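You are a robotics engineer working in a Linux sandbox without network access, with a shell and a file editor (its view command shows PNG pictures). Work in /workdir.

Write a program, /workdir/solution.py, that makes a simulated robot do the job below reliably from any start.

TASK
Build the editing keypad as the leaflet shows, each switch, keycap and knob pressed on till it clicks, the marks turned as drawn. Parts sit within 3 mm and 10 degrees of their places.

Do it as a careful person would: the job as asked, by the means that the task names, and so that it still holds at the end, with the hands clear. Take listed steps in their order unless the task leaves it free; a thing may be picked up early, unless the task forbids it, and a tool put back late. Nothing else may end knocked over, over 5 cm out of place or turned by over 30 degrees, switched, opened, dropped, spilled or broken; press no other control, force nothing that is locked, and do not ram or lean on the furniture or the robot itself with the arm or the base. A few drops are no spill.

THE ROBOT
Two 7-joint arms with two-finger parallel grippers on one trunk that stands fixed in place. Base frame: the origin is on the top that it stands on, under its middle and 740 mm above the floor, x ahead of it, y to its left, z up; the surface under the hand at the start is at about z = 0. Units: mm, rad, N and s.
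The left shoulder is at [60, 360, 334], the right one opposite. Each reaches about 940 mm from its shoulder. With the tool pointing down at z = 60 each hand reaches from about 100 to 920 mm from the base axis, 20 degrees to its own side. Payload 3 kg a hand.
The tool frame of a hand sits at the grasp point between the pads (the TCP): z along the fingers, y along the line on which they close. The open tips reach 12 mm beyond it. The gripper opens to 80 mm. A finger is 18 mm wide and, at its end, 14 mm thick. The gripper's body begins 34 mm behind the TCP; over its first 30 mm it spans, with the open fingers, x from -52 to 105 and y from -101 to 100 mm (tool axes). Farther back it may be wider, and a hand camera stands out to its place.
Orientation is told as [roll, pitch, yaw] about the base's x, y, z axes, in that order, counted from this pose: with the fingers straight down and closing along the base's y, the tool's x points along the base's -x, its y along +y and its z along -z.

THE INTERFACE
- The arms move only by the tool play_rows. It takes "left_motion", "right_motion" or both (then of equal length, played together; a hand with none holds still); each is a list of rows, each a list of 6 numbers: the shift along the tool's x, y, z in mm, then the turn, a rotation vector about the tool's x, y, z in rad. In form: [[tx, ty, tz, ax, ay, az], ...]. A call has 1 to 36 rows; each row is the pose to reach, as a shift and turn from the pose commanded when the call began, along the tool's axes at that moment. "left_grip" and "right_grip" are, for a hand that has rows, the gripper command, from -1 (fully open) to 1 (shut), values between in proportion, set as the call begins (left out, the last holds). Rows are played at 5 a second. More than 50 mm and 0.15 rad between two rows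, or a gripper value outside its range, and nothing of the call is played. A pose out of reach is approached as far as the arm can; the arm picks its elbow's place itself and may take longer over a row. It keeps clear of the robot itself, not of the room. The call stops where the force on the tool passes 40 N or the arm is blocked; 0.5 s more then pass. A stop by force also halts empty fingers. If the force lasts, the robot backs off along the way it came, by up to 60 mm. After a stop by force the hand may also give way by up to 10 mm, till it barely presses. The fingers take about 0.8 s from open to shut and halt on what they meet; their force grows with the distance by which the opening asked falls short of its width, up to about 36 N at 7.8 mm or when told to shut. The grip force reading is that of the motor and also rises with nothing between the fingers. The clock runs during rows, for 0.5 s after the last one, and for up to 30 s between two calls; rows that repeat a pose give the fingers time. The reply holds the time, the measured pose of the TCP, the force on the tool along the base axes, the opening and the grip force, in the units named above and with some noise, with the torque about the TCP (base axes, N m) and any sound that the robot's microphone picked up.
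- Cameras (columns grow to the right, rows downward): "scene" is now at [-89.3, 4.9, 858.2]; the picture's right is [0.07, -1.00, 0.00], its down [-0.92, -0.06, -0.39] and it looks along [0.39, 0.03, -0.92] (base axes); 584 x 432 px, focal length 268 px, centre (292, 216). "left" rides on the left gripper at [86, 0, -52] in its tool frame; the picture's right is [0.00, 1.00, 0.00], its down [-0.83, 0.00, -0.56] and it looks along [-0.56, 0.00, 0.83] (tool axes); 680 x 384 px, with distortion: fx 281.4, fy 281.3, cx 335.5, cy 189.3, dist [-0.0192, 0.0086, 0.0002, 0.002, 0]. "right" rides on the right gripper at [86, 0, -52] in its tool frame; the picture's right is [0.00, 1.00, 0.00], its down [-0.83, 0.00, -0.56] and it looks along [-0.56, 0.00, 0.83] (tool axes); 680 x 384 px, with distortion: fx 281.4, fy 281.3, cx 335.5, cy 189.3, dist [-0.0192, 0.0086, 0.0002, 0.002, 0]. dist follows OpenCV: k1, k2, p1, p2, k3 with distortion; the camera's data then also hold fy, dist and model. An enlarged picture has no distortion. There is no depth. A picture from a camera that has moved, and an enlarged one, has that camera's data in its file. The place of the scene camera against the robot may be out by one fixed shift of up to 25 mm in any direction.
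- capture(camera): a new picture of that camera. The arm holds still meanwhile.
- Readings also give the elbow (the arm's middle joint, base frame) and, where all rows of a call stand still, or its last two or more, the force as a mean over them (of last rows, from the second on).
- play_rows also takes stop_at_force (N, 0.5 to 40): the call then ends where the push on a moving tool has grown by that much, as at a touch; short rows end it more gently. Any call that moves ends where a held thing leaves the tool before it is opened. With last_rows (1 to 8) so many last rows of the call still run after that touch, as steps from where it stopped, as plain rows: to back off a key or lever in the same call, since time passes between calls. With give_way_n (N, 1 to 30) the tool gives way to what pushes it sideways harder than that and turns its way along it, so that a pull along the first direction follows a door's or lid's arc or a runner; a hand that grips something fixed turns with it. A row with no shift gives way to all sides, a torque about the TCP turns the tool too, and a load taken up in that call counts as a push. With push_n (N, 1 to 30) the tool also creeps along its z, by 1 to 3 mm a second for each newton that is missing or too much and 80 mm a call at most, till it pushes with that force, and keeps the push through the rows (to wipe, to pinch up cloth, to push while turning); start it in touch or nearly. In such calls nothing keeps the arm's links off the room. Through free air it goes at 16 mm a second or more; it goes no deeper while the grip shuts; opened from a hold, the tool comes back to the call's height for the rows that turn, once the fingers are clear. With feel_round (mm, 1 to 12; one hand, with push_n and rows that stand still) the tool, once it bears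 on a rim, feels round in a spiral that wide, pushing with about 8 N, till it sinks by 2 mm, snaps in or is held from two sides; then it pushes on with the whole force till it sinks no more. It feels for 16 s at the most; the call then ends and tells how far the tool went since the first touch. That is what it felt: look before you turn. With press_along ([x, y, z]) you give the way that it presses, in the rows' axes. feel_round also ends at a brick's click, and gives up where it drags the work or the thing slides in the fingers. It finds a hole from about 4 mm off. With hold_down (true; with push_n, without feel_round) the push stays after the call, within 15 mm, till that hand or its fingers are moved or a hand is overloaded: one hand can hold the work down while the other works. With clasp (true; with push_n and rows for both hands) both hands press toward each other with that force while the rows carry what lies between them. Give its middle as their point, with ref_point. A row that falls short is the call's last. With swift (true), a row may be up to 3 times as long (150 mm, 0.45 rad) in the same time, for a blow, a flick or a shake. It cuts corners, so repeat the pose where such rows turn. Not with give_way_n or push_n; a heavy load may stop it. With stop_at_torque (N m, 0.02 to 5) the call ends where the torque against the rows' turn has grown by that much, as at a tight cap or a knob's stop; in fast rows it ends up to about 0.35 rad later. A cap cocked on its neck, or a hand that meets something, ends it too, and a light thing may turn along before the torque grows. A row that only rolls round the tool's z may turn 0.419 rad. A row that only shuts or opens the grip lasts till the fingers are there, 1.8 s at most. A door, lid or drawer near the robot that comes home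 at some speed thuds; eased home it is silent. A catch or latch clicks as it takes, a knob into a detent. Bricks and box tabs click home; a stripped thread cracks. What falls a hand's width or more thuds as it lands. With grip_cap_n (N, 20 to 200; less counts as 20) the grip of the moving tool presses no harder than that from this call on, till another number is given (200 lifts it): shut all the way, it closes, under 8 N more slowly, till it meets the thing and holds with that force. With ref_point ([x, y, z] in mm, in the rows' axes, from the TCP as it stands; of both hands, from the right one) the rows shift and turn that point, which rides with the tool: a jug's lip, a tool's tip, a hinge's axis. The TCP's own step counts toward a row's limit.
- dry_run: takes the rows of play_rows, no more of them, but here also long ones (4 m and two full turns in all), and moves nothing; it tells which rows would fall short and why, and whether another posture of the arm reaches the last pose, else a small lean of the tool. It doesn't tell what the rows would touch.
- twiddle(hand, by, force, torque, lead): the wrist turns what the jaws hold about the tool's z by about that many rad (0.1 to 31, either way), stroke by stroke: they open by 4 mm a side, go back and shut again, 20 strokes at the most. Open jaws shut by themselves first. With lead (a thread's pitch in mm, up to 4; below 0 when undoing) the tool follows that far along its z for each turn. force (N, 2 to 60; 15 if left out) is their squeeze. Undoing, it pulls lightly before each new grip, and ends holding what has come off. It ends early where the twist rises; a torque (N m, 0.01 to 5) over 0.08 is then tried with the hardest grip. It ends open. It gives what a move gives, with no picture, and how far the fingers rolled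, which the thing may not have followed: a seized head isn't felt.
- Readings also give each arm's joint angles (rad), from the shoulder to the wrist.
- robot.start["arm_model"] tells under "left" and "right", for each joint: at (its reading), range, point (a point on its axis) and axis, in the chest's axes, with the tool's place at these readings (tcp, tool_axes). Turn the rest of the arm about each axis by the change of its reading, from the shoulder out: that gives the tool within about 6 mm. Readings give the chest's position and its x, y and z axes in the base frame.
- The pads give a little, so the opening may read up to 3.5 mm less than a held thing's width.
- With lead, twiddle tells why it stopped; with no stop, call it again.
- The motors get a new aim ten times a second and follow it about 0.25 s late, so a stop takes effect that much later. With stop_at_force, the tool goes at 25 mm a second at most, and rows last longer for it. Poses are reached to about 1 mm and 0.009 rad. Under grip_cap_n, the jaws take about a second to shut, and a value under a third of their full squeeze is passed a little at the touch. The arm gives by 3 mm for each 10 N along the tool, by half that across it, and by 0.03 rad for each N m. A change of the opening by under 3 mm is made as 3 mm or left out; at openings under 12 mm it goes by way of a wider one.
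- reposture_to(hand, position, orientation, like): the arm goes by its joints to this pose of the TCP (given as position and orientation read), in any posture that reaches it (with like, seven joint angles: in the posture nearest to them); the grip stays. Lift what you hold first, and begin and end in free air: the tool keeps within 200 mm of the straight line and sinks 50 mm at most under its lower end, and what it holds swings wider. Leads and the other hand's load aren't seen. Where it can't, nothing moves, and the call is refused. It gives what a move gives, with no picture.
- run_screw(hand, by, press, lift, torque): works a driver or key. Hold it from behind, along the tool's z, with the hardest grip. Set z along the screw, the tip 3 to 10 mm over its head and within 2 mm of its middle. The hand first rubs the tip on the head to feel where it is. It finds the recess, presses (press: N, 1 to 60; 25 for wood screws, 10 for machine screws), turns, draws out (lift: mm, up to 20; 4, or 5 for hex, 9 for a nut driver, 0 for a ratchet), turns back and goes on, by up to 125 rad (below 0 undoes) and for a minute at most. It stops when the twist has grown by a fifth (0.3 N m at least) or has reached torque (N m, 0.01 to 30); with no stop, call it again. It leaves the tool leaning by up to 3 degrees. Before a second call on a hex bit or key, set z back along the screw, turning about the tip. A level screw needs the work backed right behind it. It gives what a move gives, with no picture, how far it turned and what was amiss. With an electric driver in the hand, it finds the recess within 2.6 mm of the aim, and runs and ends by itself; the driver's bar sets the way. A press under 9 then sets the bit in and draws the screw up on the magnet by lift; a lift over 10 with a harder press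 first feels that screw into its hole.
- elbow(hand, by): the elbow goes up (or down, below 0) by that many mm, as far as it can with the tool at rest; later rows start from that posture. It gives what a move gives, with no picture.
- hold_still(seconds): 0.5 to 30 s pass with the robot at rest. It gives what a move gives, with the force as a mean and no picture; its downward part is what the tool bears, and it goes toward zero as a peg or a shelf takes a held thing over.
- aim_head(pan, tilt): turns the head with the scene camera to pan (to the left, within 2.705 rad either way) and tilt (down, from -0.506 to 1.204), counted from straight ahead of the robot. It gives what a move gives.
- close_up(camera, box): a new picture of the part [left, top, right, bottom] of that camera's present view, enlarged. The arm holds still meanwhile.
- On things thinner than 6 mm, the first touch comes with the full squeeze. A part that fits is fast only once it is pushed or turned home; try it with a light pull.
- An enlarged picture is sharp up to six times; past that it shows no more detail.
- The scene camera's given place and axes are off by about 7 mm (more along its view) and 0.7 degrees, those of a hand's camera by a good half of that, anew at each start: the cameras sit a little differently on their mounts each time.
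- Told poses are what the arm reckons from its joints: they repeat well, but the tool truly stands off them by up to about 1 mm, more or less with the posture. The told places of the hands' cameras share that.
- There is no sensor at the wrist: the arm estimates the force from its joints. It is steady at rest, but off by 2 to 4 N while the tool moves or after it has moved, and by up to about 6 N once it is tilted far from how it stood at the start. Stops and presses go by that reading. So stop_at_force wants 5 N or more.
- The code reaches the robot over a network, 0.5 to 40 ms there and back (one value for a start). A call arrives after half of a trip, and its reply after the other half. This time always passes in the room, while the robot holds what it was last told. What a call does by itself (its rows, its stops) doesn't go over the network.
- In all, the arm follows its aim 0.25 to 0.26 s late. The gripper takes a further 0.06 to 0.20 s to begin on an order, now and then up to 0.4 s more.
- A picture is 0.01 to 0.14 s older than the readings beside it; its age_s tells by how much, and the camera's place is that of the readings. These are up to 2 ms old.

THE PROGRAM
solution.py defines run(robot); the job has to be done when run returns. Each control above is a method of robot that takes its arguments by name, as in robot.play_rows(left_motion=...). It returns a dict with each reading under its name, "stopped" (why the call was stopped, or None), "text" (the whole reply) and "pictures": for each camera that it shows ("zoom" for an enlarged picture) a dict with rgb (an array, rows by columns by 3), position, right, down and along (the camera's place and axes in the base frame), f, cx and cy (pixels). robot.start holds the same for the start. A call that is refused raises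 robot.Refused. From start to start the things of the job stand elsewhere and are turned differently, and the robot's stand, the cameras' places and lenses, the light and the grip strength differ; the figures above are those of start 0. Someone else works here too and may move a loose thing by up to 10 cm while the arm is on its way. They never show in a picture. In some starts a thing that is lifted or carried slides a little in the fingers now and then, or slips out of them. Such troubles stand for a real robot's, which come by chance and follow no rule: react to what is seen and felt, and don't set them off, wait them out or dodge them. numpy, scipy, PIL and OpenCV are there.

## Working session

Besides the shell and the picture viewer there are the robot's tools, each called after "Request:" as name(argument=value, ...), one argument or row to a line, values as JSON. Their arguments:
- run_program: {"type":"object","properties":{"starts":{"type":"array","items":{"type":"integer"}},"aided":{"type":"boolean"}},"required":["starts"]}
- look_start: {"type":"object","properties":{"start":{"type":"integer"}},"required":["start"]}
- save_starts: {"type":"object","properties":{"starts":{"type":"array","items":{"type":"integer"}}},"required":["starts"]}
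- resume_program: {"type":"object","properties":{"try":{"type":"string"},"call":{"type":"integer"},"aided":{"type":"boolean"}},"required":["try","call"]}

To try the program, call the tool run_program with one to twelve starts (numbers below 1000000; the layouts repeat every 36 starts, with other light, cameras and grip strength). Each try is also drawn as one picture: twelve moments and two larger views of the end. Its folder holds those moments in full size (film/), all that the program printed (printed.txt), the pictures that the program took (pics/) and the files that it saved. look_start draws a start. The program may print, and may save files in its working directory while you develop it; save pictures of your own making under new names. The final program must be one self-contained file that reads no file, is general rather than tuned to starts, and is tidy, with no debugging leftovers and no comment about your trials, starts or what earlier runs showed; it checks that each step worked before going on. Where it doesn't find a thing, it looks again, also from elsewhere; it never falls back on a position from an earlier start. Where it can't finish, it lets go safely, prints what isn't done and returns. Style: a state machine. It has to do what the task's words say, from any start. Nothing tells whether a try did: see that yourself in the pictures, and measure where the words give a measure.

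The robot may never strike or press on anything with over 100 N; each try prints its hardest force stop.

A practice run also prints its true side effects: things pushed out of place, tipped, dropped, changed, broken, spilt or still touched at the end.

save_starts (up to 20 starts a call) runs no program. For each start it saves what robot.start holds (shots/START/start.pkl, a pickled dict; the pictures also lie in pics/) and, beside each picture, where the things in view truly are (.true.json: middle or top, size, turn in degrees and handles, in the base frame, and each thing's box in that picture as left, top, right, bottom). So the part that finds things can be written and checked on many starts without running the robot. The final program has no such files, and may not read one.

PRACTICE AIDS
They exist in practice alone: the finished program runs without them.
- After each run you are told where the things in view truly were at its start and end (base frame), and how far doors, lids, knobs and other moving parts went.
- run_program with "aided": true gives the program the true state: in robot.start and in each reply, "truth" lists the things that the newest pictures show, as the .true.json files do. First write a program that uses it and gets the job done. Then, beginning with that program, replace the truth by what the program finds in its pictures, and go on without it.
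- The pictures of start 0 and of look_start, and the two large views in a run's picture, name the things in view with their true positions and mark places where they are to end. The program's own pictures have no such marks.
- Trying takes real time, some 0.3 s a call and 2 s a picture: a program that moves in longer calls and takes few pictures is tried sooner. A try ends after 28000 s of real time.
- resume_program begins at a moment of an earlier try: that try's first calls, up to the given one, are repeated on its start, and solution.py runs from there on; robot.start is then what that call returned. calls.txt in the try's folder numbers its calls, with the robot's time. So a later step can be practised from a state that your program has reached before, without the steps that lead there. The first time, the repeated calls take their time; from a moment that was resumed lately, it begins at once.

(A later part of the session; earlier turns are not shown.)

```bash
cd /workdir && cat src/30_vision.py src/40_finding.py
```

```text
# ---------------------------------------------------------------- pictures

class View:
    """One picture with its camera. `fix` corrects the told place of the camera, along its own axes.
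    `tool` is the pose of the hand that took it; `screens` are (solid, pose) pairs that block the view."""

    def __init__(self, picture, fix=np.zeros(6)):
        self.tool, self.screens = None, []
        self.image = np.asarray(picture["rgb"], np.float32)
        left, _, right = np.linalg.svd(np.array([picture["right"], picture["down"], picture["along"]]).T)
        self.told = Pose(picture["position"], left @ right)
        self.camera = self.told.nudged(fix)
        self.focal = np.array([picture["f"], picture.get("fy", picture["f"])])
        self.centre = np.array([picture["cx"], picture["cy"]]) - 0.5
        self.dist = picture.get("dist")
        self.size = np.array(self.image.shape[1::-1])

    def distort(self, xy):
        if self.dist is None:
            return xy
        k1, k2, p1, p2, k3 = self.dist
        x, y = np.clip(xy[..., 0], -2, 2), np.clip(xy[..., 1], -2, 2)
        r = x * x + y * y
        gain = r * (k1 + r * (k2 + r * k3))
        return xy + np.stack([x * gain + 2 * p1 * x * y + p2 * (r + 2 * x * x),
                              y * gain + p1 * (r + 2 * y * y) + 2 * p2 * x * y], -1)

    def project(self, points):
        local = (np.asarray(points, float) - self.camera.p) @ self.camera.R
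        return self.centre + self.focal * self.distort(local[..., :2] / np.maximum(local[..., 2:], 1e-3))

    def on_level(self, pixels, z):
        wanted = xy = (np.asarray(pixels, float) - self.centre) / self.focal
        for _ in range(4):
            xy = xy + wanted - self.distort(xy)
        return self.along_rays(self.camera(np.concatenate([xy, np.ones_like(xy[..., :1])], -1)), z)

    def along_rays(self, points, z):
        """The points moved along the lines of sight to this height."""
        rays = points - self.camera.p
        return self.camera.p + rays * (z - self.camera.p[2]) / np.minimum(rays[..., 2:], -1e-3)

    def inside(self, pixels, margin=0.0):
        return np.all((pixels >= margin) & (pixels <= self.size - 1 - margin), -1)

    def hidden(self, points, screens, grow=0.5):
        """Which of the points lie behind one of these screens."""
        behind, rays = np.zeros(len(points), bool), points - self.camera.p
        rays /= np.linalg.norm(rays, axis=1, keepdims=True)
        for solid, place in screens:
            back, toward = place.inverse(), place(solid.middle) - self.camera.p
            near = toward @ toward - (rays @ toward) ** 2 < (solid.radius + 2 * grow) ** 2
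            if near.any():
                behind[near] |= solid.hides(back(self.camera.p), back(points[near]), grow)
        return behind

    def scale(self, point):
        """Pixels per mm at a point."""
        return self.focal[0] / max(1.0, (point - self.camera.p) @ self.camera.R[:, 2])

    def sample(self, pixels, image=None):
        pixels = pixels.astype(np.float32)
        return cv2.remap(self.image if image is None else image, pixels[..., 0], pixels[..., 1],
                         cv2.INTER_LINEAR, borderMode=cv2.BORDER_REPLICATE)

    def flatten(self, pose, half, density):
        """The x-y plane of `pose` as seen square on (columns along x, rows along y), and where it is in view."""
        xs, ys = (np.arange(-round(h * density), round(h * density) + 1) / density for h in np.broadcast_to(half, 2))
        x, y = np.meshgrid(xs, ys)
        pixels = self.project(pose(np.stack([x, y, np.zeros_like(x)], -1)))
        blur = 0.4 * self.scale(pose.p) / density
        image = cv2.GaussianBlur(self.image, (0, 0), min(blur, 4.0)) if blur > 0.6 else self.image
        return self.sample(pixels, image), self.inside(pixels)


class Edges:
    """Points along the visible edges of a shape in one view, and where the picture shows those edges."""

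    def __init__(self, view, shape, pose):
        self.view = view
        eye = pose.inverse()(view.camera.p)
        outlines = [solid.points[cv2.convexHull(view.project(pose(solid.points)).astype(np.float32),
                                                clockwise=True, returnPoints=False)[:, 0]] for solid in shape.solids]
        points, tangents, contrasts, owners = [], [], [], []
        for index, (outline, contrast) in enumerate([(outline, shape.contrast) for outline in outlines] + shape.marks):
            sides = np.roll(outline, -1, 0) - outline
            lengths = np.linalg.norm(sides, axis=1)
            counts = np.maximum((lengths > 0.6) * 1, (lengths / shape.spacing - 0.8).astype(int))
            side = np.repeat(np.arange(len(outline)), counts)
            share = (np.arange(len(side)) - (np.cumsum(counts) - counts)[side] + 1) / (counts[side] + 1)
            points.append(outline[side] + sides[side] * share[:, None])
            tangents.append(sides[side] / lengths[side, None])
            contrasts += [contrast] * len(side)
            owners += [index] * len(side)
        points = np.vstack(points)
        seen = (pose(points) - view.camera.p) @ view.camera.R[:, 2] > 20
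        for index, solid in enumerate(shape.solids):
            seen &= ~solid.hides(eye, points, 0.1 if solid.points[:, 2].max() > 15 else -0.08) | np.equal(owners, index)
        for solid in shape.covers:
            seen &= ~solid.hides(eye, points)
        seen &= ~view.hidden(pose(points), view.screens)
        self.points, self.tangents, self.contrasts = points[seen], np.vstack(tangents)[seen], np.array(contrasts)[seen]
        self.marked = self.contrasts.any(1) & (np.array(owners)[seen] >= len(outlines))

    def measure(self, pose, reach):
        """Looks across each edge, `reach` mm to both sides, for the sharpest change of colour."""
        view = self.view
        pixels = view.project(pose(self.points))
        self.scale = view.scale(pose(np.average(self.points, 0, view.inside(pixels) + 1e-6)))
        along = view.project(pose(self.points + 0.1 * self.tangents)) - pixels
        along /= np.linalg.norm(along, axis=1, keepdims=True) + 1e-9
        self.normals = np.stack([along[:, 1], -along[:, 0]], 1)
        span = max(2.0, round(reach * self.scale))
        offsets = np.arange(-span - 2.5, span + 2.6, 0.5)
        across = pixels[:, None] + offsets[None, :, None] * self.normals[:, None]
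        spread = max(0.6, 0.12 * self.scale)
        profile = sum(view.sample(across + k * spread * along[:, None]) for k in (-1, 0, 1)) / 3
        slope = ndimage.gaussian_filter1d(profile, 2.0, axis=1, order=1) * 2
        grey = slope.mean(2, keepdims=True)
        strength = np.where(self.contrasts.any(1)[:, None], (slope * self.contrasts[:, None]).sum(2),
                            np.linalg.norm(slope - 0.4 * grey, axis=2))
        favoured = strength * (1 - 0.3 * (offsets / span) ** 2)
        best, rows = favoured[:, 5:-5].argmax(1) + 5, np.arange(len(pixels))
        before, peak, after = (strength[rows, best + k] for k in (-1, 0, 1))
        fine = 0.5 * (before - after) / np.minimum(before - 2 * peak + after, -1e-6)
        self.in_view = view.inside(pixels, span + 2)
        self.found = pixels + (offsets[best] + 0.5 * np.clip(fine, -1, 1))[:, None] * self.normals
        clearness = np.clip(peak / (0.06 * profile.mean((1, 2)) + 2.0), 0, 1)
        self.weights = clearness * (np.abs(fine) < 1.5) * self.in_view * np.where(self.marked, 1.0, 0.5)

    def misses(self, pose):
        return ((self.view.project(pose(self.points)) - self.found) * self.normals).sum(1) / self.scale

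    def support(self, pose, chosen=True):
        """The share of the chosen points in view that lie on a clear edge."""
        chosen = chosen & self.in_view
        good = np.abs(self.misses(pose)) < max(0.4, 0.7 / self.scale)
        good &= self.weights > np.where(self.marked, 0.3, 0.12)
        return float(good[chosen].sum() / max(chosen.sum(), 12))


ON_TABLE = np.array([5, 5, 0.001, 1e-5, 1e-5, 1.0])


def fit(views, shape, guess, leeway=ON_TABLE, reaches=(1.2, 0.6, 0.5)):
    """The pose near `guess` at which the shape's edges lie on those of the pictures.
    `leeway` is how far each of its six coordinates may be expected to be off."""
    pose, step, leeway = guess, np.zeros(6), np.r_[leeway[:5], 1e-5 if shape.turned else leeway[5]]
    deltas = np.diag([0.02, 0.02, 0.02, 0.002, 0.002, 0.002])
    for reach in reaches:
        edges = [Edges(view, shape, pose) for view in views]
        edges = [edge for edge in edges if len(edge.points)]
        if not edges:
            return guess, []
        for edge in edges:
            edge.measure(pose, reach)
        weights = np.concatenate([edge.weights for edge in edges])

        def misses(at):
            placed = guess.nudged(at)
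            return np.concatenate([edge.misses(placed) for edge in edges])

        slopes = np.stack([(misses(step + delta) - misses(step)) / delta.sum() for delta in deltas], 1)
        for tolerance in np.maximum(np.array([1.0, 0.5, 0.3, 0.2]) * reach, 0.4):
            miss = misses(step)
            trust = weights / (1 + (miss / tolerance) ** 2) ** 2 / 0.3 ** 2
            normal = slopes.T @ (slopes * trust[:, None]) + np.diag(leeway ** -2.0)
            step = step - np.linalg.solve(normal, slopes.T @ (trust * miss) + step / leeway ** 2)
        pose = guess.nudged(step)
    return pose, edges


def agreement(edges, pose, marked=True):
    return min((edge.support(pose, edge.marked == marked) for edge in edges), default=0.0)




# ---------------------------------------------------------------- finding things

TABLE_AREA = np.array([(-100.0, -660.0), (680.0, 760.0)])  # where there may be table
TABLE_WIDTH = 1225.0


class Part:
    """A loose part as last seen."""

    def __init__(self, kind, pose, score):
        self.kind, self.pose, self.score = kind, pose, score
        self.middle, self.bottom = pose(kind.middle), pose(kind.points)[:, 2].min()
        self.standing = bool(pose.R[2, 2] > 0.98 and self.bottom < 3)  # upright on the table


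class MarkBank:
    """The marks of all kinds at all turns, as small pictures to compare with."""

    DENSITY, HALF, LEVEL = 1.5, 10, 11.0

    def __init__(self):
        size = 2 * self.HALF + 1
        self.window = np.hypot(*(np.mgrid[:size, :size] - self.HALF)) <= 6.2 * self.DENSITY
        self.entries = [(kind, yaw) for kind in KINDS if kind.shape.marks
                        for yaw in np.arange(0, kind.period - 0.01, np.radians(10))]
        masks = []
        for kind, yaw in self.entries:
            mask = np.zeros((8 * size, 8 * size), np.uint8)
            for outline, _ in kind.shape.marks:
                corners = 8 * (Pose.flat(0, 0, 0, yaw)(outline)[:, :2] * self.DENSITY + self.HALF) + 3.5
                cv2.fillPoly(mask, [np.round(16 * corners).astype(np.int32)], 255, shift=4)
            mask = cv2.resize(mask, (size, size), interpolation=cv2.INTER_AREA) / np.float32(255)
            masks.append(cv2.GaussianBlur(mask, (0, 0), 0.6)[self.window])
        self.shares = np.mean(masks, 1)
        self.masks = np.array(masks) - self.shares[:, None]
        self.power = (self.masks ** 2).sum(1)
        blurred = np.array([(1, 0), (0.15, 0.85)])
        self.colours = np.log(np.array([blurred @ kind.colours for kind, _ in self.entries]) + 45)

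    def scan(self, image, seen):
        """Rows of (score, column, row, entry), best first, wherever a mark and its colours match."""
        kernel = self.window.astype(np.float32) / self.window.sum()
        mean = cv2.filter2D(image, -1, kernel)
        spread = (cv2.filter2D(image ** 2, -1, kernel) - mean ** 2).sum(2)
        whole = cv2.erode(seen.astype(np.uint8), np.ones(kernel.shape, np.uint8), borderValue=0) > 0
        spots = np.argwhere((spread > (0.2 * mean.mean(2) + 2) ** 2) & whole)
        windows = np.lib.stride_tricks.sliding_window_view(image, kernel.shape, (0, 1))
        hits = [np.zeros((0, 4))]
        for rows, columns in (spots[k:k + 3000].T for k in range(0, len(spots), 3000)):
            values = windows[rows - self.HALF, columns - self.HALF][..., self.window]
            steps = (values.reshape(-1, values.shape[2]) @ self.masks.T / self.power).reshape(len(rows), 3, -1)
            explained = (steps ** 2).sum(1) * self.power / ((spread[rows, columns, None] + 60) * self.window.sum())
            spot, entry = np.nonzero(explained > 0.45)
            step = steps[spot, :, entry]
            body = mean[rows[spot], columns[spot]] - step * self.shares[entry, None]
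            odd = np.log(np.maximum(np.stack([body, body + step], 1), 0) + 45) - self.colours[entry]
            hue = odd - odd.mean(2, keepdims=True)
            mismatch = (((odd[:, 0] - odd[:, 1]).mean(1) / 0.9) ** 2 + (hue[:, 0] ** 2).sum(1) / 0.55 ** 2
                        + ((hue[:, 0] - hue[:, 1]) ** 2).sum(1) / 0.7 ** 2)
            hits.append(np.c_[explained[spot, entry] * np.exp(-mismatch), columns[spot], rows[spot], entry])
        hits = np.vstack(hits)
        hits = hits[hits[:, 0] > 0.45]
        return hits[np.argsort(-hits[:, 0])]


MARKS = MarkBank()


def find_parts(view, centre, half):
    """The parts that stand on the table within `half` of `centre`: upright, or in the case of knobs on either end."""
    image, seen = view.flatten(Pose((*centre[:2], MARKS.LEVEL)), np.add(half, 16), MARKS.DENSITY)
    middle = (np.array(image.shape[1::-1]) - 1) / 2
    parts = []

    def add(kind, pixel, height, yaws, reaches):
        seen_at = np.r_[centre[:2] + (pixel - middle) / MARKS.DENSITY, MARKS.LEVEL]
        x, y, _ = view.on_level(view.project(seen_at), height)
        fits = [fit([view], kind.shape, Pose.flat(x, y, 0, yaw), reaches=reaches) for yaw in yaws]
        parts.append(max((Part(kind, pose, likeness(kind, pose, edges)) for pose, edges in fits),
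                         key=lambda part: part.score))

    hits = MARKS.scan(image, seen)
    while len(hits):
        distances = np.linalg.norm(hits[:, 1:3] - hits[0, 1:3], axis=1) / MARKS.DENSITY
        kind, yaws = MARKS.entries[int(hits[0, 3])][0], []
        for entry in hits[(distances < 2) & (hits[:, 0] > 0.88 * hits[0, 0]), 3]:
            rival, yaw = MARKS.entries[int(entry)]
            if rival is kind and all(abs(wrap(yaw - other, kind.period)) > 0.3 for other in yaws):
                yaws.append(yaw)
        add(kind, hits[0, 1:3], kind.face, yaws[:5], (1.2, 0.6, 0.5))
        hits = hits[distances > 12]
    grey = np.log(image.mean(2) + 10)
    darkness = cv2.GaussianBlur(grey, (0, 0), 20 * MARKS.DENSITY) - cv2.GaussianBlur(grey, (0, 0), 6 * MARKS.DENSITY)
    for row, column in np.argwhere((darkness == cv2.dilate(darkness, np.ones((31, 31)))) & (darkness > 0.15) & seen):
        patch = cv2.getRectSubPix(image, (17, 17), (float(column), float(row)))
        if np.ptp(np.median(patch, (0, 1))) < 30 and np.percentile(patch, 95) < 2 * np.median(patch) + 25:
            add(KNOB, np.array([column, row]), KNOB.top / 2, [0.0], (7, 4, 2, 1))
    return distinct([oriented(part, [view]) for part in parts if borne_out(part, view)])


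def oriented(part, views):
    """The same part. A knob, whose outline doesn't tell its ends apart, is turned over if the views show
    a dark bore in its top, or none in its underside."""
    doubt = 0.0
    for view, (z, side) in itertools.product(views, ((0, -1), (KNOB.top, 1)) if part.kind is KNOB else ()):
        ray = view.camera.p - part.middle
        facing = side * part.pose.R[:, 2] @ ray / np.linalg.norm(ray)
        middle, ring = (np.median(view.sample(view.project(part.pose(at_height(disc(radius), z)))[None]))
                        for radius in (1.5, 6.8))
        doubt += side * max(0, facing - 0.25) * (np.log((ring + 4) / (middle + 4)) - 0.4)
    return Part(KNOB, part.pose @ Pose(KNOB.top * UP, turn((np.pi, 0, 0))), part.score) if doubt > 0 else part


def borne_out(part, view):
    """Whether a view shows the whole of a fitted part, and as clearly as it should from that far."""
    least = 0.78 if part.kind.shape.marks and view.scale(part.middle) > 3 else 0.62
    return part.score > least and view.inside(view.project(part.pose(part.kind.points))).all()


def likeness(kind, pose, edges):
    """From 0 to 1, how well the pictures bear out a fitted part."""
    outline = agreement(edges, pose, False)
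    return (outline + agreement(edges, pose)) / 2 if kind.shape.marks else outline


def distinct(parts):
    kept = []
    for part in sorted(parts, key=lambda part: -part.score):
        if all(np.linalg.norm(part.pose.p[:2] - other.pose.p[:2]) > 13 for other in kept):
            kept.append(part)
    return kept


def footprint(view, z=0.0):
    """Middle and half size of the piece of table that a view shows."""
    corners = view.on_level(rectangle(0, view.size[0], 0, view.size[1]), z)[:, :2]
    low, high = np.maximum(corners.min(0), TABLE_AREA[0]), np.minimum(corners.max(0), TABLE_AREA[1])
    return (low + high) / 2, np.maximum((high - low) / 2, 1)


def find_edge(view):
    """How far to the side the table's right edge lies: where the colour changes all along a line."""
    image, seen = view.flatten(Pose((220, -570, 0)), (330, 200), 0.25)
    logs = cv2.GaussianBlur(np.log(image + 20), (0, 0), 1.0)
    tint = logs - 0.7 * logs.mean(2, keepdims=True)
    steps = np.minimum(np.linalg.norm(tint[4:] - tint[:-4], axis=2), 0.15) * seen[4:] * seen[:-4]
    return -762.0 + 4 * steps.mean(1).argmax()


def find_leaflet(view):
    """The pose of the leaflet: the board whose foot and lower sides best part white paper from its surroundings."""
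    slope = np.array([LEAFLET_LEAN, 0, LEAFLET_HEIGHT]) / np.hypot(LEAFLET_LEAN, LEAFLET_HEIGHT)
    foot = [np.array([0, y, 0]) for y in np.linspace(-200, 200, 15)]
    sides = [up * slope + (0, side * LEAFLET_HALF, 0) for side in (-1, 1) for up in np.linspace(10, 130, 7)]
    inward = 6 * np.array([slope] * len(foot) + [(0, -np.sign(point[1]), 0) for point in sides])
    white = np.log(cv2.GaussianBlur(view.image.min(2), (0, 0), 0.7) + 10)
    places = np.mgrid[280:720:6, -300:500:8, 0:1].reshape(3, -1).T
    best = (0.1, None)
    for yaw in np.radians(np.arange(-12, 13, 2.0)):
        inner, outer = (view.sample(view.project(places[:, None] + Pose.flat(0, 0, 0, yaw)(foot + sides + k * inward)),
                                    white) for k in (1, -1))
        scores = np.clip(inner - outer, -0.1, 0.3).mean(1)
        if scores.max() > best[0]:
            best = (scores.max(), Pose.flat(*places[scores.argmax()], yaw))
    if best[1] is None:
        return None
    return fit([view], LEAFLET, best[1], np.array([10, 10, 1e-3, 1e-5, 1e-5, 0.05]), (8, 5))[0]


def guess_case(view, centre, half, count=3):
    """Likely poses of the case: where the picture is busy at its rim and slots, and plain between them."""
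    density, margin = 0.6, 125
    image, seen = view.flatten(Pose((*centre[:2], PLATE_Z + 2)), np.add(half, margin), density)
    logs = cv2.GaussianBlur(np.log(image + 25), (0, 0), 1.0)
    slope = np.sqrt(sum(cv2.Sobel(logs, -1, *way, scale=0.125) ** 2 for way in ((1, 0), (0, 1))).sum(2))
    busy = np.where(seen, np.clip(slope / 0.06, 0.2, 1), 0.4).astype(np.float32)
    size = round(margin * density)
    grid = np.stack([*np.meshgrid(*[np.arange(-size, size + 1) / density] * 2), np.zeros((2 * size + 1,) * 2)], -1)
    rim = (np.abs(grid[..., :2]) - CASE_HALF).max(2)
    slot = np.minimum(np.abs(grid[..., None, :2] - SOCKETS).max(3).min(2) - 9.5,
                      np.linalg.norm(grid[..., None, :2] - SHAFTS, axis=3).min(2) - 7)
    pattern = np.zeros(rim.shape, np.float32)
    for area, weight in ((np.abs(rim) < 2.5, 1), (slot < 0, 1.5), ((rim < -5) & (slot > 2), -2.5)):
        pattern[area] = weight / area.sum()
    guesses = []
    for degrees in range(0, 360, 3):
        turned = cv2.warpAffine(pattern, cv2.getRotationMatrix2D((size, size), -degrees, 1), pattern.shape)
        scores = cv2.matchTemplate(busy, turned, cv2.TM_CCORR)
        _, score, _, at = cv2.minMaxLoc(scores)
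        x, y = centre[:2] + (at - (np.array(scores.shape[::-1]) - 1) / 2) / density
        guesses.append((score, Pose.flat(x, y, 0, np.radians(degrees))))
    kept = []
    for _, pose in sorted(guesses, key=lambda guess: -guess[0]):
        if all(np.linalg.norm(pose.p - other.p) > 20 or abs(wrap(pose.yaw - other.yaw)) > 0.3 for other in kept):
            kept.append(pose)
    return kept[:count]


def shows_sockets(view, case):
    """Whether a view takes in all the sockets of a case at this pose."""
    sockets = case(at_height(SOCKETS, PLATE_Z))
    return np.all(view.inside(view.project(sockets), 7 * view.scale(case.p)) & ~view.hidden(sockets, view.screens))


def fit_case(view, shape, guesses, height=1.0, tilt=0.002):
    """The best fit of the case from these guesses, or None if the picture bears none of them out.
    `height` and `tilt` are how far off the view's idea of the table may be."""
    def better(best, guess):
        if best[0] > 0.88:
            return best
        pose, _ = fit([view], shape, guess, np.array([8, 8, height, 1e-5, 1e-5, 0.05]), (5, 2.5, 1.2))
        pose, edges = fit([view], shape, pose, np.array([2, 2, height, tilt, tilt, 0.02]), (0.8, 0.5))
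        score = min(agreement(edges, pose), 1.3 * agreement(edges, pose, False) + 0.1)
        return (score, pose) if score > best[0] + 0.05 else best

    best = functools.reduce(better, guesses, (0.5, None))
    # The rows of sockets also match fairly well when they are off by one. It takes a view of their ends to tell.
    shifted = [best[1] @ Pose((way * SOCKET_PITCH, 0, 0)) for way in (-1, 1) if best[1]]
    if all(shows_sockets(view, case) for case in shifted):
        best = functools.reduce(better, shifted, best)
    return best[1]


def calibrate(sightings, shape, case, leeway):
    """Refines together a camera's fix and the case's pose, from (view, pose at which it shows the case) pairs.
    `leeway` is how far the six coordinates of the one, then the other, may be off. Returns both, or None if
    the views don't come to agree. Their cameras are corrected in place."""
    views, poses = zip(*sightings)
    state = np.zeros(12)
    for reach, tolerance in ((0.6, 30), (1.5, 0.7), (0.6, 0.3)):
        edges = [Edges(view, shape, pose) for view, pose in zip(views, poses)]
        if not all(len(edge.points) for edge in edges):
            return None
        for edge, pose in zip(edges, poses):
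            edge.measure(pose, reach)

        def misses(trial):
            for view in views:
                view.camera = view.told.nudged(trial[:6])
            miss = np.concatenate([np.sqrt(edge.weights) * edge.misses(case.nudged(trial[6:])) for edge in edges])
            return np.r_[miss / (1 + (miss / tolerance) ** 2) ** 0.4, 3 * trial / leeway]

        state = least_squares(misses, state, x_scale=leeway, max_nfev=15).x
        misses(state)
        poses = [case.nudged(state[6:])] * len(views)
    agreed = np.mean([agreement([edge], poses[0]) for edge in edges])
    log("    agreed", [round(agreement([edge], poses[0]), 2) for edge in edges])  #DBG
    return (state[:6], poses[0]) if agreed > 0.55 else None
```

```bash
cd /workdir && cat src/45_fallen.py src/50_arms.py
```

```text
# ---------------------------------------------------------------- finding fallen parts

def edge_field(image, faint):
    """For each pixel, how clear an edge it lies on, and that times the cosine and sine of twice the edge's angle.
    Edges with the slope `faint` count half."""
    logs = cv2.GaussianBlur(np.log(image + 20), (0, 0), 0.8)
    dx, dy = (cv2.Sobel(logs, -1, *way, scale=0.125) for way in ((1, 0), (0, 1)))
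    field = np.stack([dx * dx + dy * dy, dx * dx - dy * dy, 2 * dx * dy], -1).sum(2)
    return field / (field[..., :1] + faint ** 2)


class Oddness:
    """Where a view shows edges of all directions close together that none of the known (solid, pose) pairs,
    grown by `slack` mm, accounts for."""

    DENSITY = 1.2

    def __init__(self, view, centre, half, known, slack):
        self.view, self.centre = view, centre
        image, seen = view.flatten(Pose(centre), half, self.DENSITY)
        self.middle = (np.array(seen.shape) - 1) / 2
        y, x = (np.indices(seen.shape).reshape(2, -1) - self.middle[:, None]) / self.DENSITY
        covered = view.hidden(view.along_rays(centre + np.c_[x, y, 0 * x], 0), known + view.screens, slack)
        field = edge_field(image, 0.12) * (seen & ~covered.reshape(seen.shape))[..., None]
        field = cv2.GaussianBlur(field, (0, 0), 7 * self.DENSITY, borderType=cv2.BORDER_CONSTANT)
        self.map = field[..., 0] - np.hypot(field[..., 1], field[..., 2])

    def at(self, points):
        offsets = (self.view.along_rays(points, self.centre[2]) - self.centre)[:, 1::-1]
        return ndimage.map_coordinates(self.map, (offsets * self.DENSITY + self.middle).T, order=1)


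def attitudes(turned):
    """Rotations that cover, to about 10 degrees, all the ways in which a part can lie."""
    heights = np.linspace(1, -1, 160)
    spins = [0] if turned else np.arange(6) * QUARTER / 6
    return [Rotation.from_euler("ZYZ", (2.4 * k, np.arccos(z), spin)).as_matrix()
            for k, z in enumerate(heights) for spin in spins]


class Silhouettes:
    """Scores, in one view, the outlines of a shape at many small shifts from a point."""

    DENSITY, SPAN, HALF = 1.5, 18, 42

    def __init__(self, view, point, shifts):
        ray = point - view.camera.p
        self.distance = np.linalg.norm(ray)
        across = np.cross(view.camera.R[:, 1], ray)
        across /= np.linalg.norm(across)
        self.plane = Pose(point, np.c_[across, np.cross(ray, across) / self.distance, ray / self.distance])
        image, seen = view.flatten(self.plane, self.HALF / self.DENSITY, self.DENSITY)
        field = edge_field(image, 0.045)[..., 1:] * seen[..., None]
        self.windows = np.lib.stride_tricks.sliding_window_view(field, (2 * self.SPAN + 1,) * 2, (0, 1))
        self.moves = np.clip(np.round(self.project(shifts)).astype(int) + self.SPAN, 0, 2 * self.SPAN)

    def project(self, offsets):
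        local = offsets @ self.plane.R
        return self.DENSITY * local[:, :2] / (1 + local[:, 2:] / self.distance)

    def scores(self, clouds):
        """For each shift, how well the outlines of these clouds of points (counted from the point) lie on edges."""
        total, length = 0.0, 0.0
        for cloud in clouds:
            hull = cv2.convexHull(self.project(cloud).astype(np.float32))[:, 0] @ (1, 1j)
            hull = np.r_[hull, hull[0]]
            run = np.r_[0, np.cumsum(np.abs(np.diff(hull)))]
            outline = np.interp(np.linspace(0, run[-1], int(run[-1] / 3) + 2), run, hull)
            sides, middles = np.diff(outline), (outline[1:] + outline[:-1]) / 2
            doubled = -sides ** 2 / np.abs(sides)
            columns, rows = np.round([middles.real, middles.imag]).astype(int) + self.HALF - self.SPAN
            total += np.tensordot(np.c_[doubled.real, doubled.imag].astype(np.float32), self.windows[rows, columns])
            length += run[-1]
        return total[self.moves[:, 1], self.moves[:, 0]] / length


def find_fallen(views, point, middles, kind):
    """The part of this kind, however it lies, that best fits several close views of a point.
    Its middle is at one of `middles`."""
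    shape, shifts = kind.blank, middles - point
    judges, guesses = [Silhouettes(view, point, shifts) for view in views], []
    for axes in attitudes(shape.turned):
        clouds = [(solid.points - kind.middle) @ axes.T for solid in shape.solids]
        scores = sum(judge.scores(clouds) for judge in judges)
        guesses.append((scores.max(), Pose(point + shifts[scores.argmax()] - axes @ kind.middle, axes)))
    parts = []
    for _, guess in sorted(guesses, key=lambda guess: -guess[0])[:16]:
        pose, edges = fit(views, shape, guess, np.array([3, 3, 3, 0.3, 0.3, 0.3]), (1.8, 1.2, 0.8, 0.5))
        parts.append(Part(kind, pose, np.mean([edge.support(pose) for edge in edges] or [0])))
    return oriented(max(parts, key=lambda part: part.score), views)


# ---------------------------------------------------------------- arms

TIPS = 12.5   # how far the finger tips reach beyond the tool's origin
CARRY = 68.0  # the height of the tool at which a held part clears everything on the case
SHOULDER_Z, WRIST_BACK, WRIST_ASIDE = 334.0, 207.0, 88.0  # the wrist's middle lies behind the tool and off its axis
HAND_TOP = np.array([300.0, 45.0])  # how far the rim at the top of the wrist lies behind the tool, and off its axis

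# The gripper as blocks (lowest and highest corner, tool axes): body, the box on its back, camera, wrist.
HAND_BLOCKS = np.array([[(-22, -102, -110), (22, 102, -34)], [(-52, -18, -77), (-28, 18, -40)],
                        [(70, -16, -80), (94, 16, -43)], [(94, -16, -80), (107, 16, -54)],
                        [(-60, -60, -250), (60, 60, -110)]], float)
FINGER_BLOCKS = np.array([[(-9, 0, -9), (9, 14.5, TIPS)], [(-10.5, 4, -34), (10.5, 25.5, -6)]], float)
HAND_POINTS = np.vstack([grid(*block, spacing) for block, spacing in zip(HAND_BLOCKS, (15, 12, 14, 14, 60))]
                        + [at_height(disc(90), -112)])
FINGER_POINTS = np.vstack([grid(*block, spacing) for block, spacing in zip(FINGER_BLOCKS, (5, 11))])
PALM, *FINGER = [prism(rectangle(low[0], high[0], low[1], high[1]), low[2], high[2])
                 for low, high in (HAND_BLOCKS[0], *FINGER_BLOCKS)]


def hand_points(opening):
    finger = FINGER_POINTS + (0, opening / 2, 0)
    return np.vstack([HAND_POINTS, finger, finger * (1, -1, 1)])


def hand_screens(tool, opening):
    """What blocks the view of a hand's camera, as (solid, pose) pairs."""
    fingers = [tool @ Pose.flat(0, 0, 0, yaw) @ Pose((0, opening / 2, 0)) for yaw in (0, np.pi)]
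    return [(PALM, tool)] + [(solid, finger) for solid in FINGER for finger in fingers]


def stance(position, yaw, pitch=0.0):
    """A pose of the tool as (x, y, z, yaw, pitch)."""
    return np.r_[position, yaw, pitch]


def pose_of(at):
    return tool_pose(at[:3], at[3], at[4])


def stance_of(pose):
    return stance(pose.p, pose.yaw, np.arcsin(pose.R[2, 0]))


def at_level(at, z):
    return np.r_[at[:2], z, at[3:]]


def raised(at, by):
    return at_level(at, at[2] + by)


def backed(at, rise):
    """The stance in which the hand is this much higher, drawn back along its fingers."""
    return at + np.r_[rise * np.tan(at[4]) * np.array([np.cos(at[3]), np.sin(at[3])]), rise, 0, 0]


def hover(at):
    """The stance from which the tool comes down on this one."""
    return backed(at, max(CARRY - at[2], min(30, 90 - at[2]), 0))


def sweep(at, opening, shutting):
    """Points of the hand in a stance and on its way down to it; if it is `shutting`, also between its fingers."""
    between = grid((-9, -opening / 2, -9), (9, opening / 2, TIPS), 6)
    points = pose_of(at)(np.vstack([hand_points(opening)] + [between] * shutting))
    rises = (0, 9, 18, 32) if at[4] and at[2] < 50 else (0,)
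    return np.vstack([points + (backed(at, rise) - at)[:3] for rise in rises])


def zoom_box(view, points, margin):
    """The part of a camera's view that holds these points with `margin` mm round them."""
    pixels = view.project(points)
    pad = margin * view.scale(np.mean(points, 0))
    low, high = pixels.min(0) - pad, pixels.max(0) + pad
    half = view.size / 2 * np.clip(((high - low) / view.size).max(), 1 / 6, 1)
    middle = np.clip((low + high) / 2, half, view.size - half)
    return [int(round(value)) for value in np.r_[middle - half, middle + half]]


class Arm:
    """One arm with its gripper and camera."""

    def __init__(self, robot, side):
        self.robot, self.side, self.sign = robot, side, 1 if side == "left" else -1
        self.shoulder = np.array(robot.start["arm_model"][side]["point"][0][:2])
        self.clicked, self.shut = False, False
        self.read(robot.start)
        self.aim = self.pose
        self.lens = View(robot.start["pictures"][side])
        self.mount = self.pose.inverse() @ self.lens.told
        self.fix, self.calibrated = np.zeros(6), False
        self.ready = stance((330, 0, 200), 0)
        self.park = stance((330, 560 * self.sign, 240), 0.6 * self.sign)

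    def read(self, reply):
        axes = Rotation.from_euler("xyz", reply[self.side + "_orientation"]).as_matrix() @ TOOL_DOWN
        self.pose = Pose(reply[self.side + "_position"], axes)
        self.width, self.joints = reply[self.side + "_width"], reply[self.side + "_joint angles"]
        self.force = np.array(reply[self.side + "_contact_force"])  #DBG
        self.stopped = reply["stopped"]
        self.clicked = self.clicked or "snap" in str(reply.get("heard"))
        self.time = reply["time"]  #DBG
        if abs(self.joints[4]) > 2 and not getattr(self, "was_flipped", False): log("   FLIP", self.side, self.time, np.array(self.joints), stance_of(self.pose))  #DBG
        self.was_flipped = abs(self.joints[4]) > 2  #DBG
        if self.stopped or reply.get("heard"): log("   .", self.side, self.time, self.stopped, reply.get("heard"), self.pose.p, self.force, self.width)  #DBG

    @property
    def at(self):
        return stance_of(self.aim)

    @property
    def holding(self):
        return self.shut and self.width > 4

    @property
    def slouches(self):
        """Whether the elbow has drifted so far aside that joints may meet their limits."""
        return max(abs(self.joints[2]), abs(self.joints[4])) > 0.6

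    def bearing(self, at):
        return np.arctan2(*(at[:2] - self.shoulder)[::-1])

    def twist(self, at):
        """How far a stance turns the wrist from the middle of its range."""
        return wrap(at[3] - self.bearing(at) + self.sign * QUARTER / 2)

    def wrist(self, at):
        """Where a stance puts the middle of the wrist, counted from the shoulder."""
        tool = pose_of(at).moved(-np.r_[self.shoulder, SHOULDER_Z])
        inward = tool.inverse().p[:2]
        return tool((*WRIST_ASIDE * inward / np.linalg.norm(inward), -WRIST_BACK))

    def strain(self, at):
        """By how much a stance brings the wrist nearer to the shoulder than the arm folds.
        Fingers that point away from the shoulder need more room."""
        outward = -np.sin(at[4]) * np.cos(at[3] - self.bearing(at))
        return 214 + 120 * max(0, outward) - np.linalg.norm(self.wrist(at))

    def porch(self, bearing, yaw, z):
        """A stance at this bearing from the shoulder in which the arm is free to swing round."""
        return stance((*self.shoulder + 330 * np.array([np.cos(bearing), np.sin(bearing)]), z), yaw)

    def swung(self, at, bearing):
        """The same stance, swung round the shoulder to this bearing."""
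        swing = bearing - self.bearing(at)
        return np.r_[self.shoulder + turn(swing * UP)[:2, :2] @ (at[:2] - self.shoulder), at[2], at[3] + swing, at[4]]

    def wound(self, at):
        """The same stance with its yaw counted within the range of the wrist."""
        return np.r_[at[:3], self.bearing(at) - self.sign * QUARTER / 2 + self.twist(at), at[4]]

    def trace(self, path, step, swing, start=None):
        """Stances along the path from where the arm is, no more than `step` mm and `swing` rad apart."""
        here, trace = self.wound(self.at if start is None else start), []
        for there in map(self.wound, path):
            if np.linalg.norm(there[:2] - here[:2]) < 30 and abs(wrap(there[3] - here[3])) < 0.3:
                there[3] = here[3] + wrap(there[3] - here[3])
            count = max(1, int(np.ceil(max(np.linalg.norm((there - here)[:3]) / step,
                                           np.linalg.norm((there - here)[3:]) / swing))))
            trace += list(np.linspace(here, there, count + 1)[1:])
            here = there
        return trace

    def rows(self, trace, swing):
        """The rows that play a trace. If the tool has been knocked askew, they first turn it back by easy steps."""
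        steps = [self.aim.step_to(pose_of(at)) for at in trace]
        shares = np.linspace(0, 1, 2 + int(np.linalg.norm(steps[0][3:]) / (swing + 0.01)))[1:-1]
        return {self.side + "_motion": [step.tolist() for step in (*np.outer(shares, steps[0]), *steps)]}

    def trouble(self, path):
        """What keeps the arm from following the path, or None."""
        try:
            reply = self.robot.dry_run(**self.rows(self.trace(path, 150, 0.7), 0.7))
        except self.robot.Refused as refusal:
            return str(refusal)
        return reply.get(self.side + " hand would fall short")

    def move(self, *path, rest=0, opening=None, step=45.0, **options):
        """Follows the path and stays at its end for `rest` rows; tells whether the tool got there."""
        trace = self.trace(path, step, 0.135)
        trace += trace[-1:] * rest
        if opening is not None:
            options[self.side + "_grip"], self.shut = 1 - opening / 40, opening == 0
        for first in range(0, len(trace), 32):
            piece = trace[first:first + 32]
            reply = self.robot.play_rows(**self.rows(piece, 0.135), **options)
            self.read(reply)
            self.aim = pose_of(piece[-1])
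            miss = 0 if "stop_at_force" in options else apart(self.aim, self.pose)
            if not self.stopped and miss > 5: log("   ASTRAY", self.aim.step_to(self.pose), np.array(self.joints), {k: v for k, v in reply.items() if not k.startswith(("left_", "right_", "chest", "head", "text", "pictures", "time"))})  #DBG
            if self.stopped or miss > 3.5 or "commanded pose" in reply["text"]:
                self.aim = self.pose
            if self.stopped or miss > 8:
                return False
        return True

    def creep(self, goal, heights, tolerance, point=np.zeros(3)):
        """Comes down on a stance by way of these heights over it, trimming its aim at each so that
        `point` (tool axes) gets to where it should. The last step is repeated if it ends too far off."""
        trim = np.zeros(5)
        for height in (*heights, *heights[-1:] * 3):
            wanted = backed(goal, height)
            if not self.move(wanted + trim, step=4, stop_at_force=8):
                return False
            miss = self.pose(point) - pose_of(wanted)(point)
            if np.linalg.norm(miss) > 8:
                self.aim = self.pose
                return False
            trim[:4] -= 0.5 * np.r_[miss, wrap(self.pose.yaw - wanted[3])]
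            if height == heights[-1] and np.all(np.abs(miss) < tolerance):
                break
        log("    creep", self.pose(point) - pose_of(wanted)(point), np.degrees(pose_of(wanted).step_to(self.pose)[3:]))  #DBG
        return True

    def touch_down(self, z, force=6):
        """Sinks slowly toward this height until the tool meets something with this force."""
        self.move(at_level(self.at, z), step=1.3, stop_at_force=force)

    def circle(self, z, radius):
        """Sinks toward this height and draws a small circle, so that a part that bears on a rim finds its way in."""
        centre = at_level(self.at, z)
        ring = [centre + np.r_[offset, 0, 0, 0] for offset in disc(radius, 8) if radius]
        self.move(centre, *ring, *ring[:1], centre, step=1.0, stop_at_force=28)

    def grip(self, opening):
        """Takes any load off the tool, then opens or shuts the fingers."""
        if self.pose.p[2] - self.at[2] > 1:
            self.move(at_level(self.at, self.pose.p[2]))
        self.move(raised(self.at, 0.4 if opening else 0), rest=2, opening=opening)

    def rise(self, z=CARRY):
        """Draws back along the fingers to this height, unless the tool is there already."""
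        return self.at[2] > z - 1 or self.move(backed(self.at, z - self.at[2]), step=20, rest=1)

    def draw_back(self, z):
        """Brings the hand toward the robot; tells whether nothing stopped it. Near the wall it first rises
        to this height, leaning back so that its top gets no nearer to the cabinet that hangs there."""
        def top(lean):
            return HAND_TOP @ (np.cos(lean), np.sin(lean))

        x, y, start, yaw, pitch = self.at
        leans = np.linspace(-pitch, 0.8, 11)[1:] if x > 520 and start < z else []
        path = [stance((x, y, min(z, start - 1 + top(-pitch) - top(lean))), yaw, -lean) for lean in leans]
        self.move(*path, stance((min(x, 380), y, z if path else start), yaw), rest=1, step=25)
        return not self.stopped

    def reposture(self, at):
        """Goes to a stance in free air with the elbow up; tells whether that was possible."""
        at = self.wound(at)
        reach, rise = np.linalg.norm(at[:2] - self.shoulder) - WRIST_ASIDE, at[2] + WRIST_BACK - SHOULDER_Z
        span = min(np.hypot(reach, rise), 715)
        lift = np.arctan2(reach, rise) - np.arccos(np.clip((span ** 2 - 47600) / (653 * span), -1, 1)) - 0.255
        bend = np.pi + 0.467 - np.arccos(np.clip((260900 - span ** 2) / 256600, -1, 1))
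        like = [-self.sign * self.bearing(at), lift, 0, min(bend, 3), 0, np.pi - lift - bend,
                self.sign * (at[3] - self.bearing(at))]
        try:
            self.read(self.robot.reposture_to(hand=self.side, position=at[:3].tolist(), like=list(map(float, like)),
                                              orientation=[0.0, float(at[4]), float(wrap(at[3]))]))
        except self.robot.Refused:
            log("   reposture refused", np.array(self.joints), __import__("sys").exc_info()[1])  #DBG
            return False
        self.aim = self.pose
        return not self.stopped

    def would_see(self, points, at):
        """Which of the points the camera has well in view when the open hand is in this stance."""
        lens, tool = self.lens, pose_of(at)
        lens.camera = tool @ self.mount
        return lens.inside(lens.project(points), 40) & ~lens.hidden(points, hand_screens(tool, 80), 5)

    def look(self, points=None, margin=0.0):
        """A picture from the hand's camera, enlarged round `points` if they are given."""
        if points is None:
            picture = self.robot.capture(camera=self.side)["pictures"][self.side]
        else:
            self.lens.camera = (self.pose @ self.mount).nudged(self.fix)
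            box = zoom_box(self.lens, np.array(points), margin)
            picture = self.robot.close_up(camera=self.side, box=box)["pictures"]["zoom"]
        view = View(picture, self.fix)
        view.tool = view.told @ self.mount.inverse()
        view.screens = hand_screens(view.tool, self.width)
        return view
```

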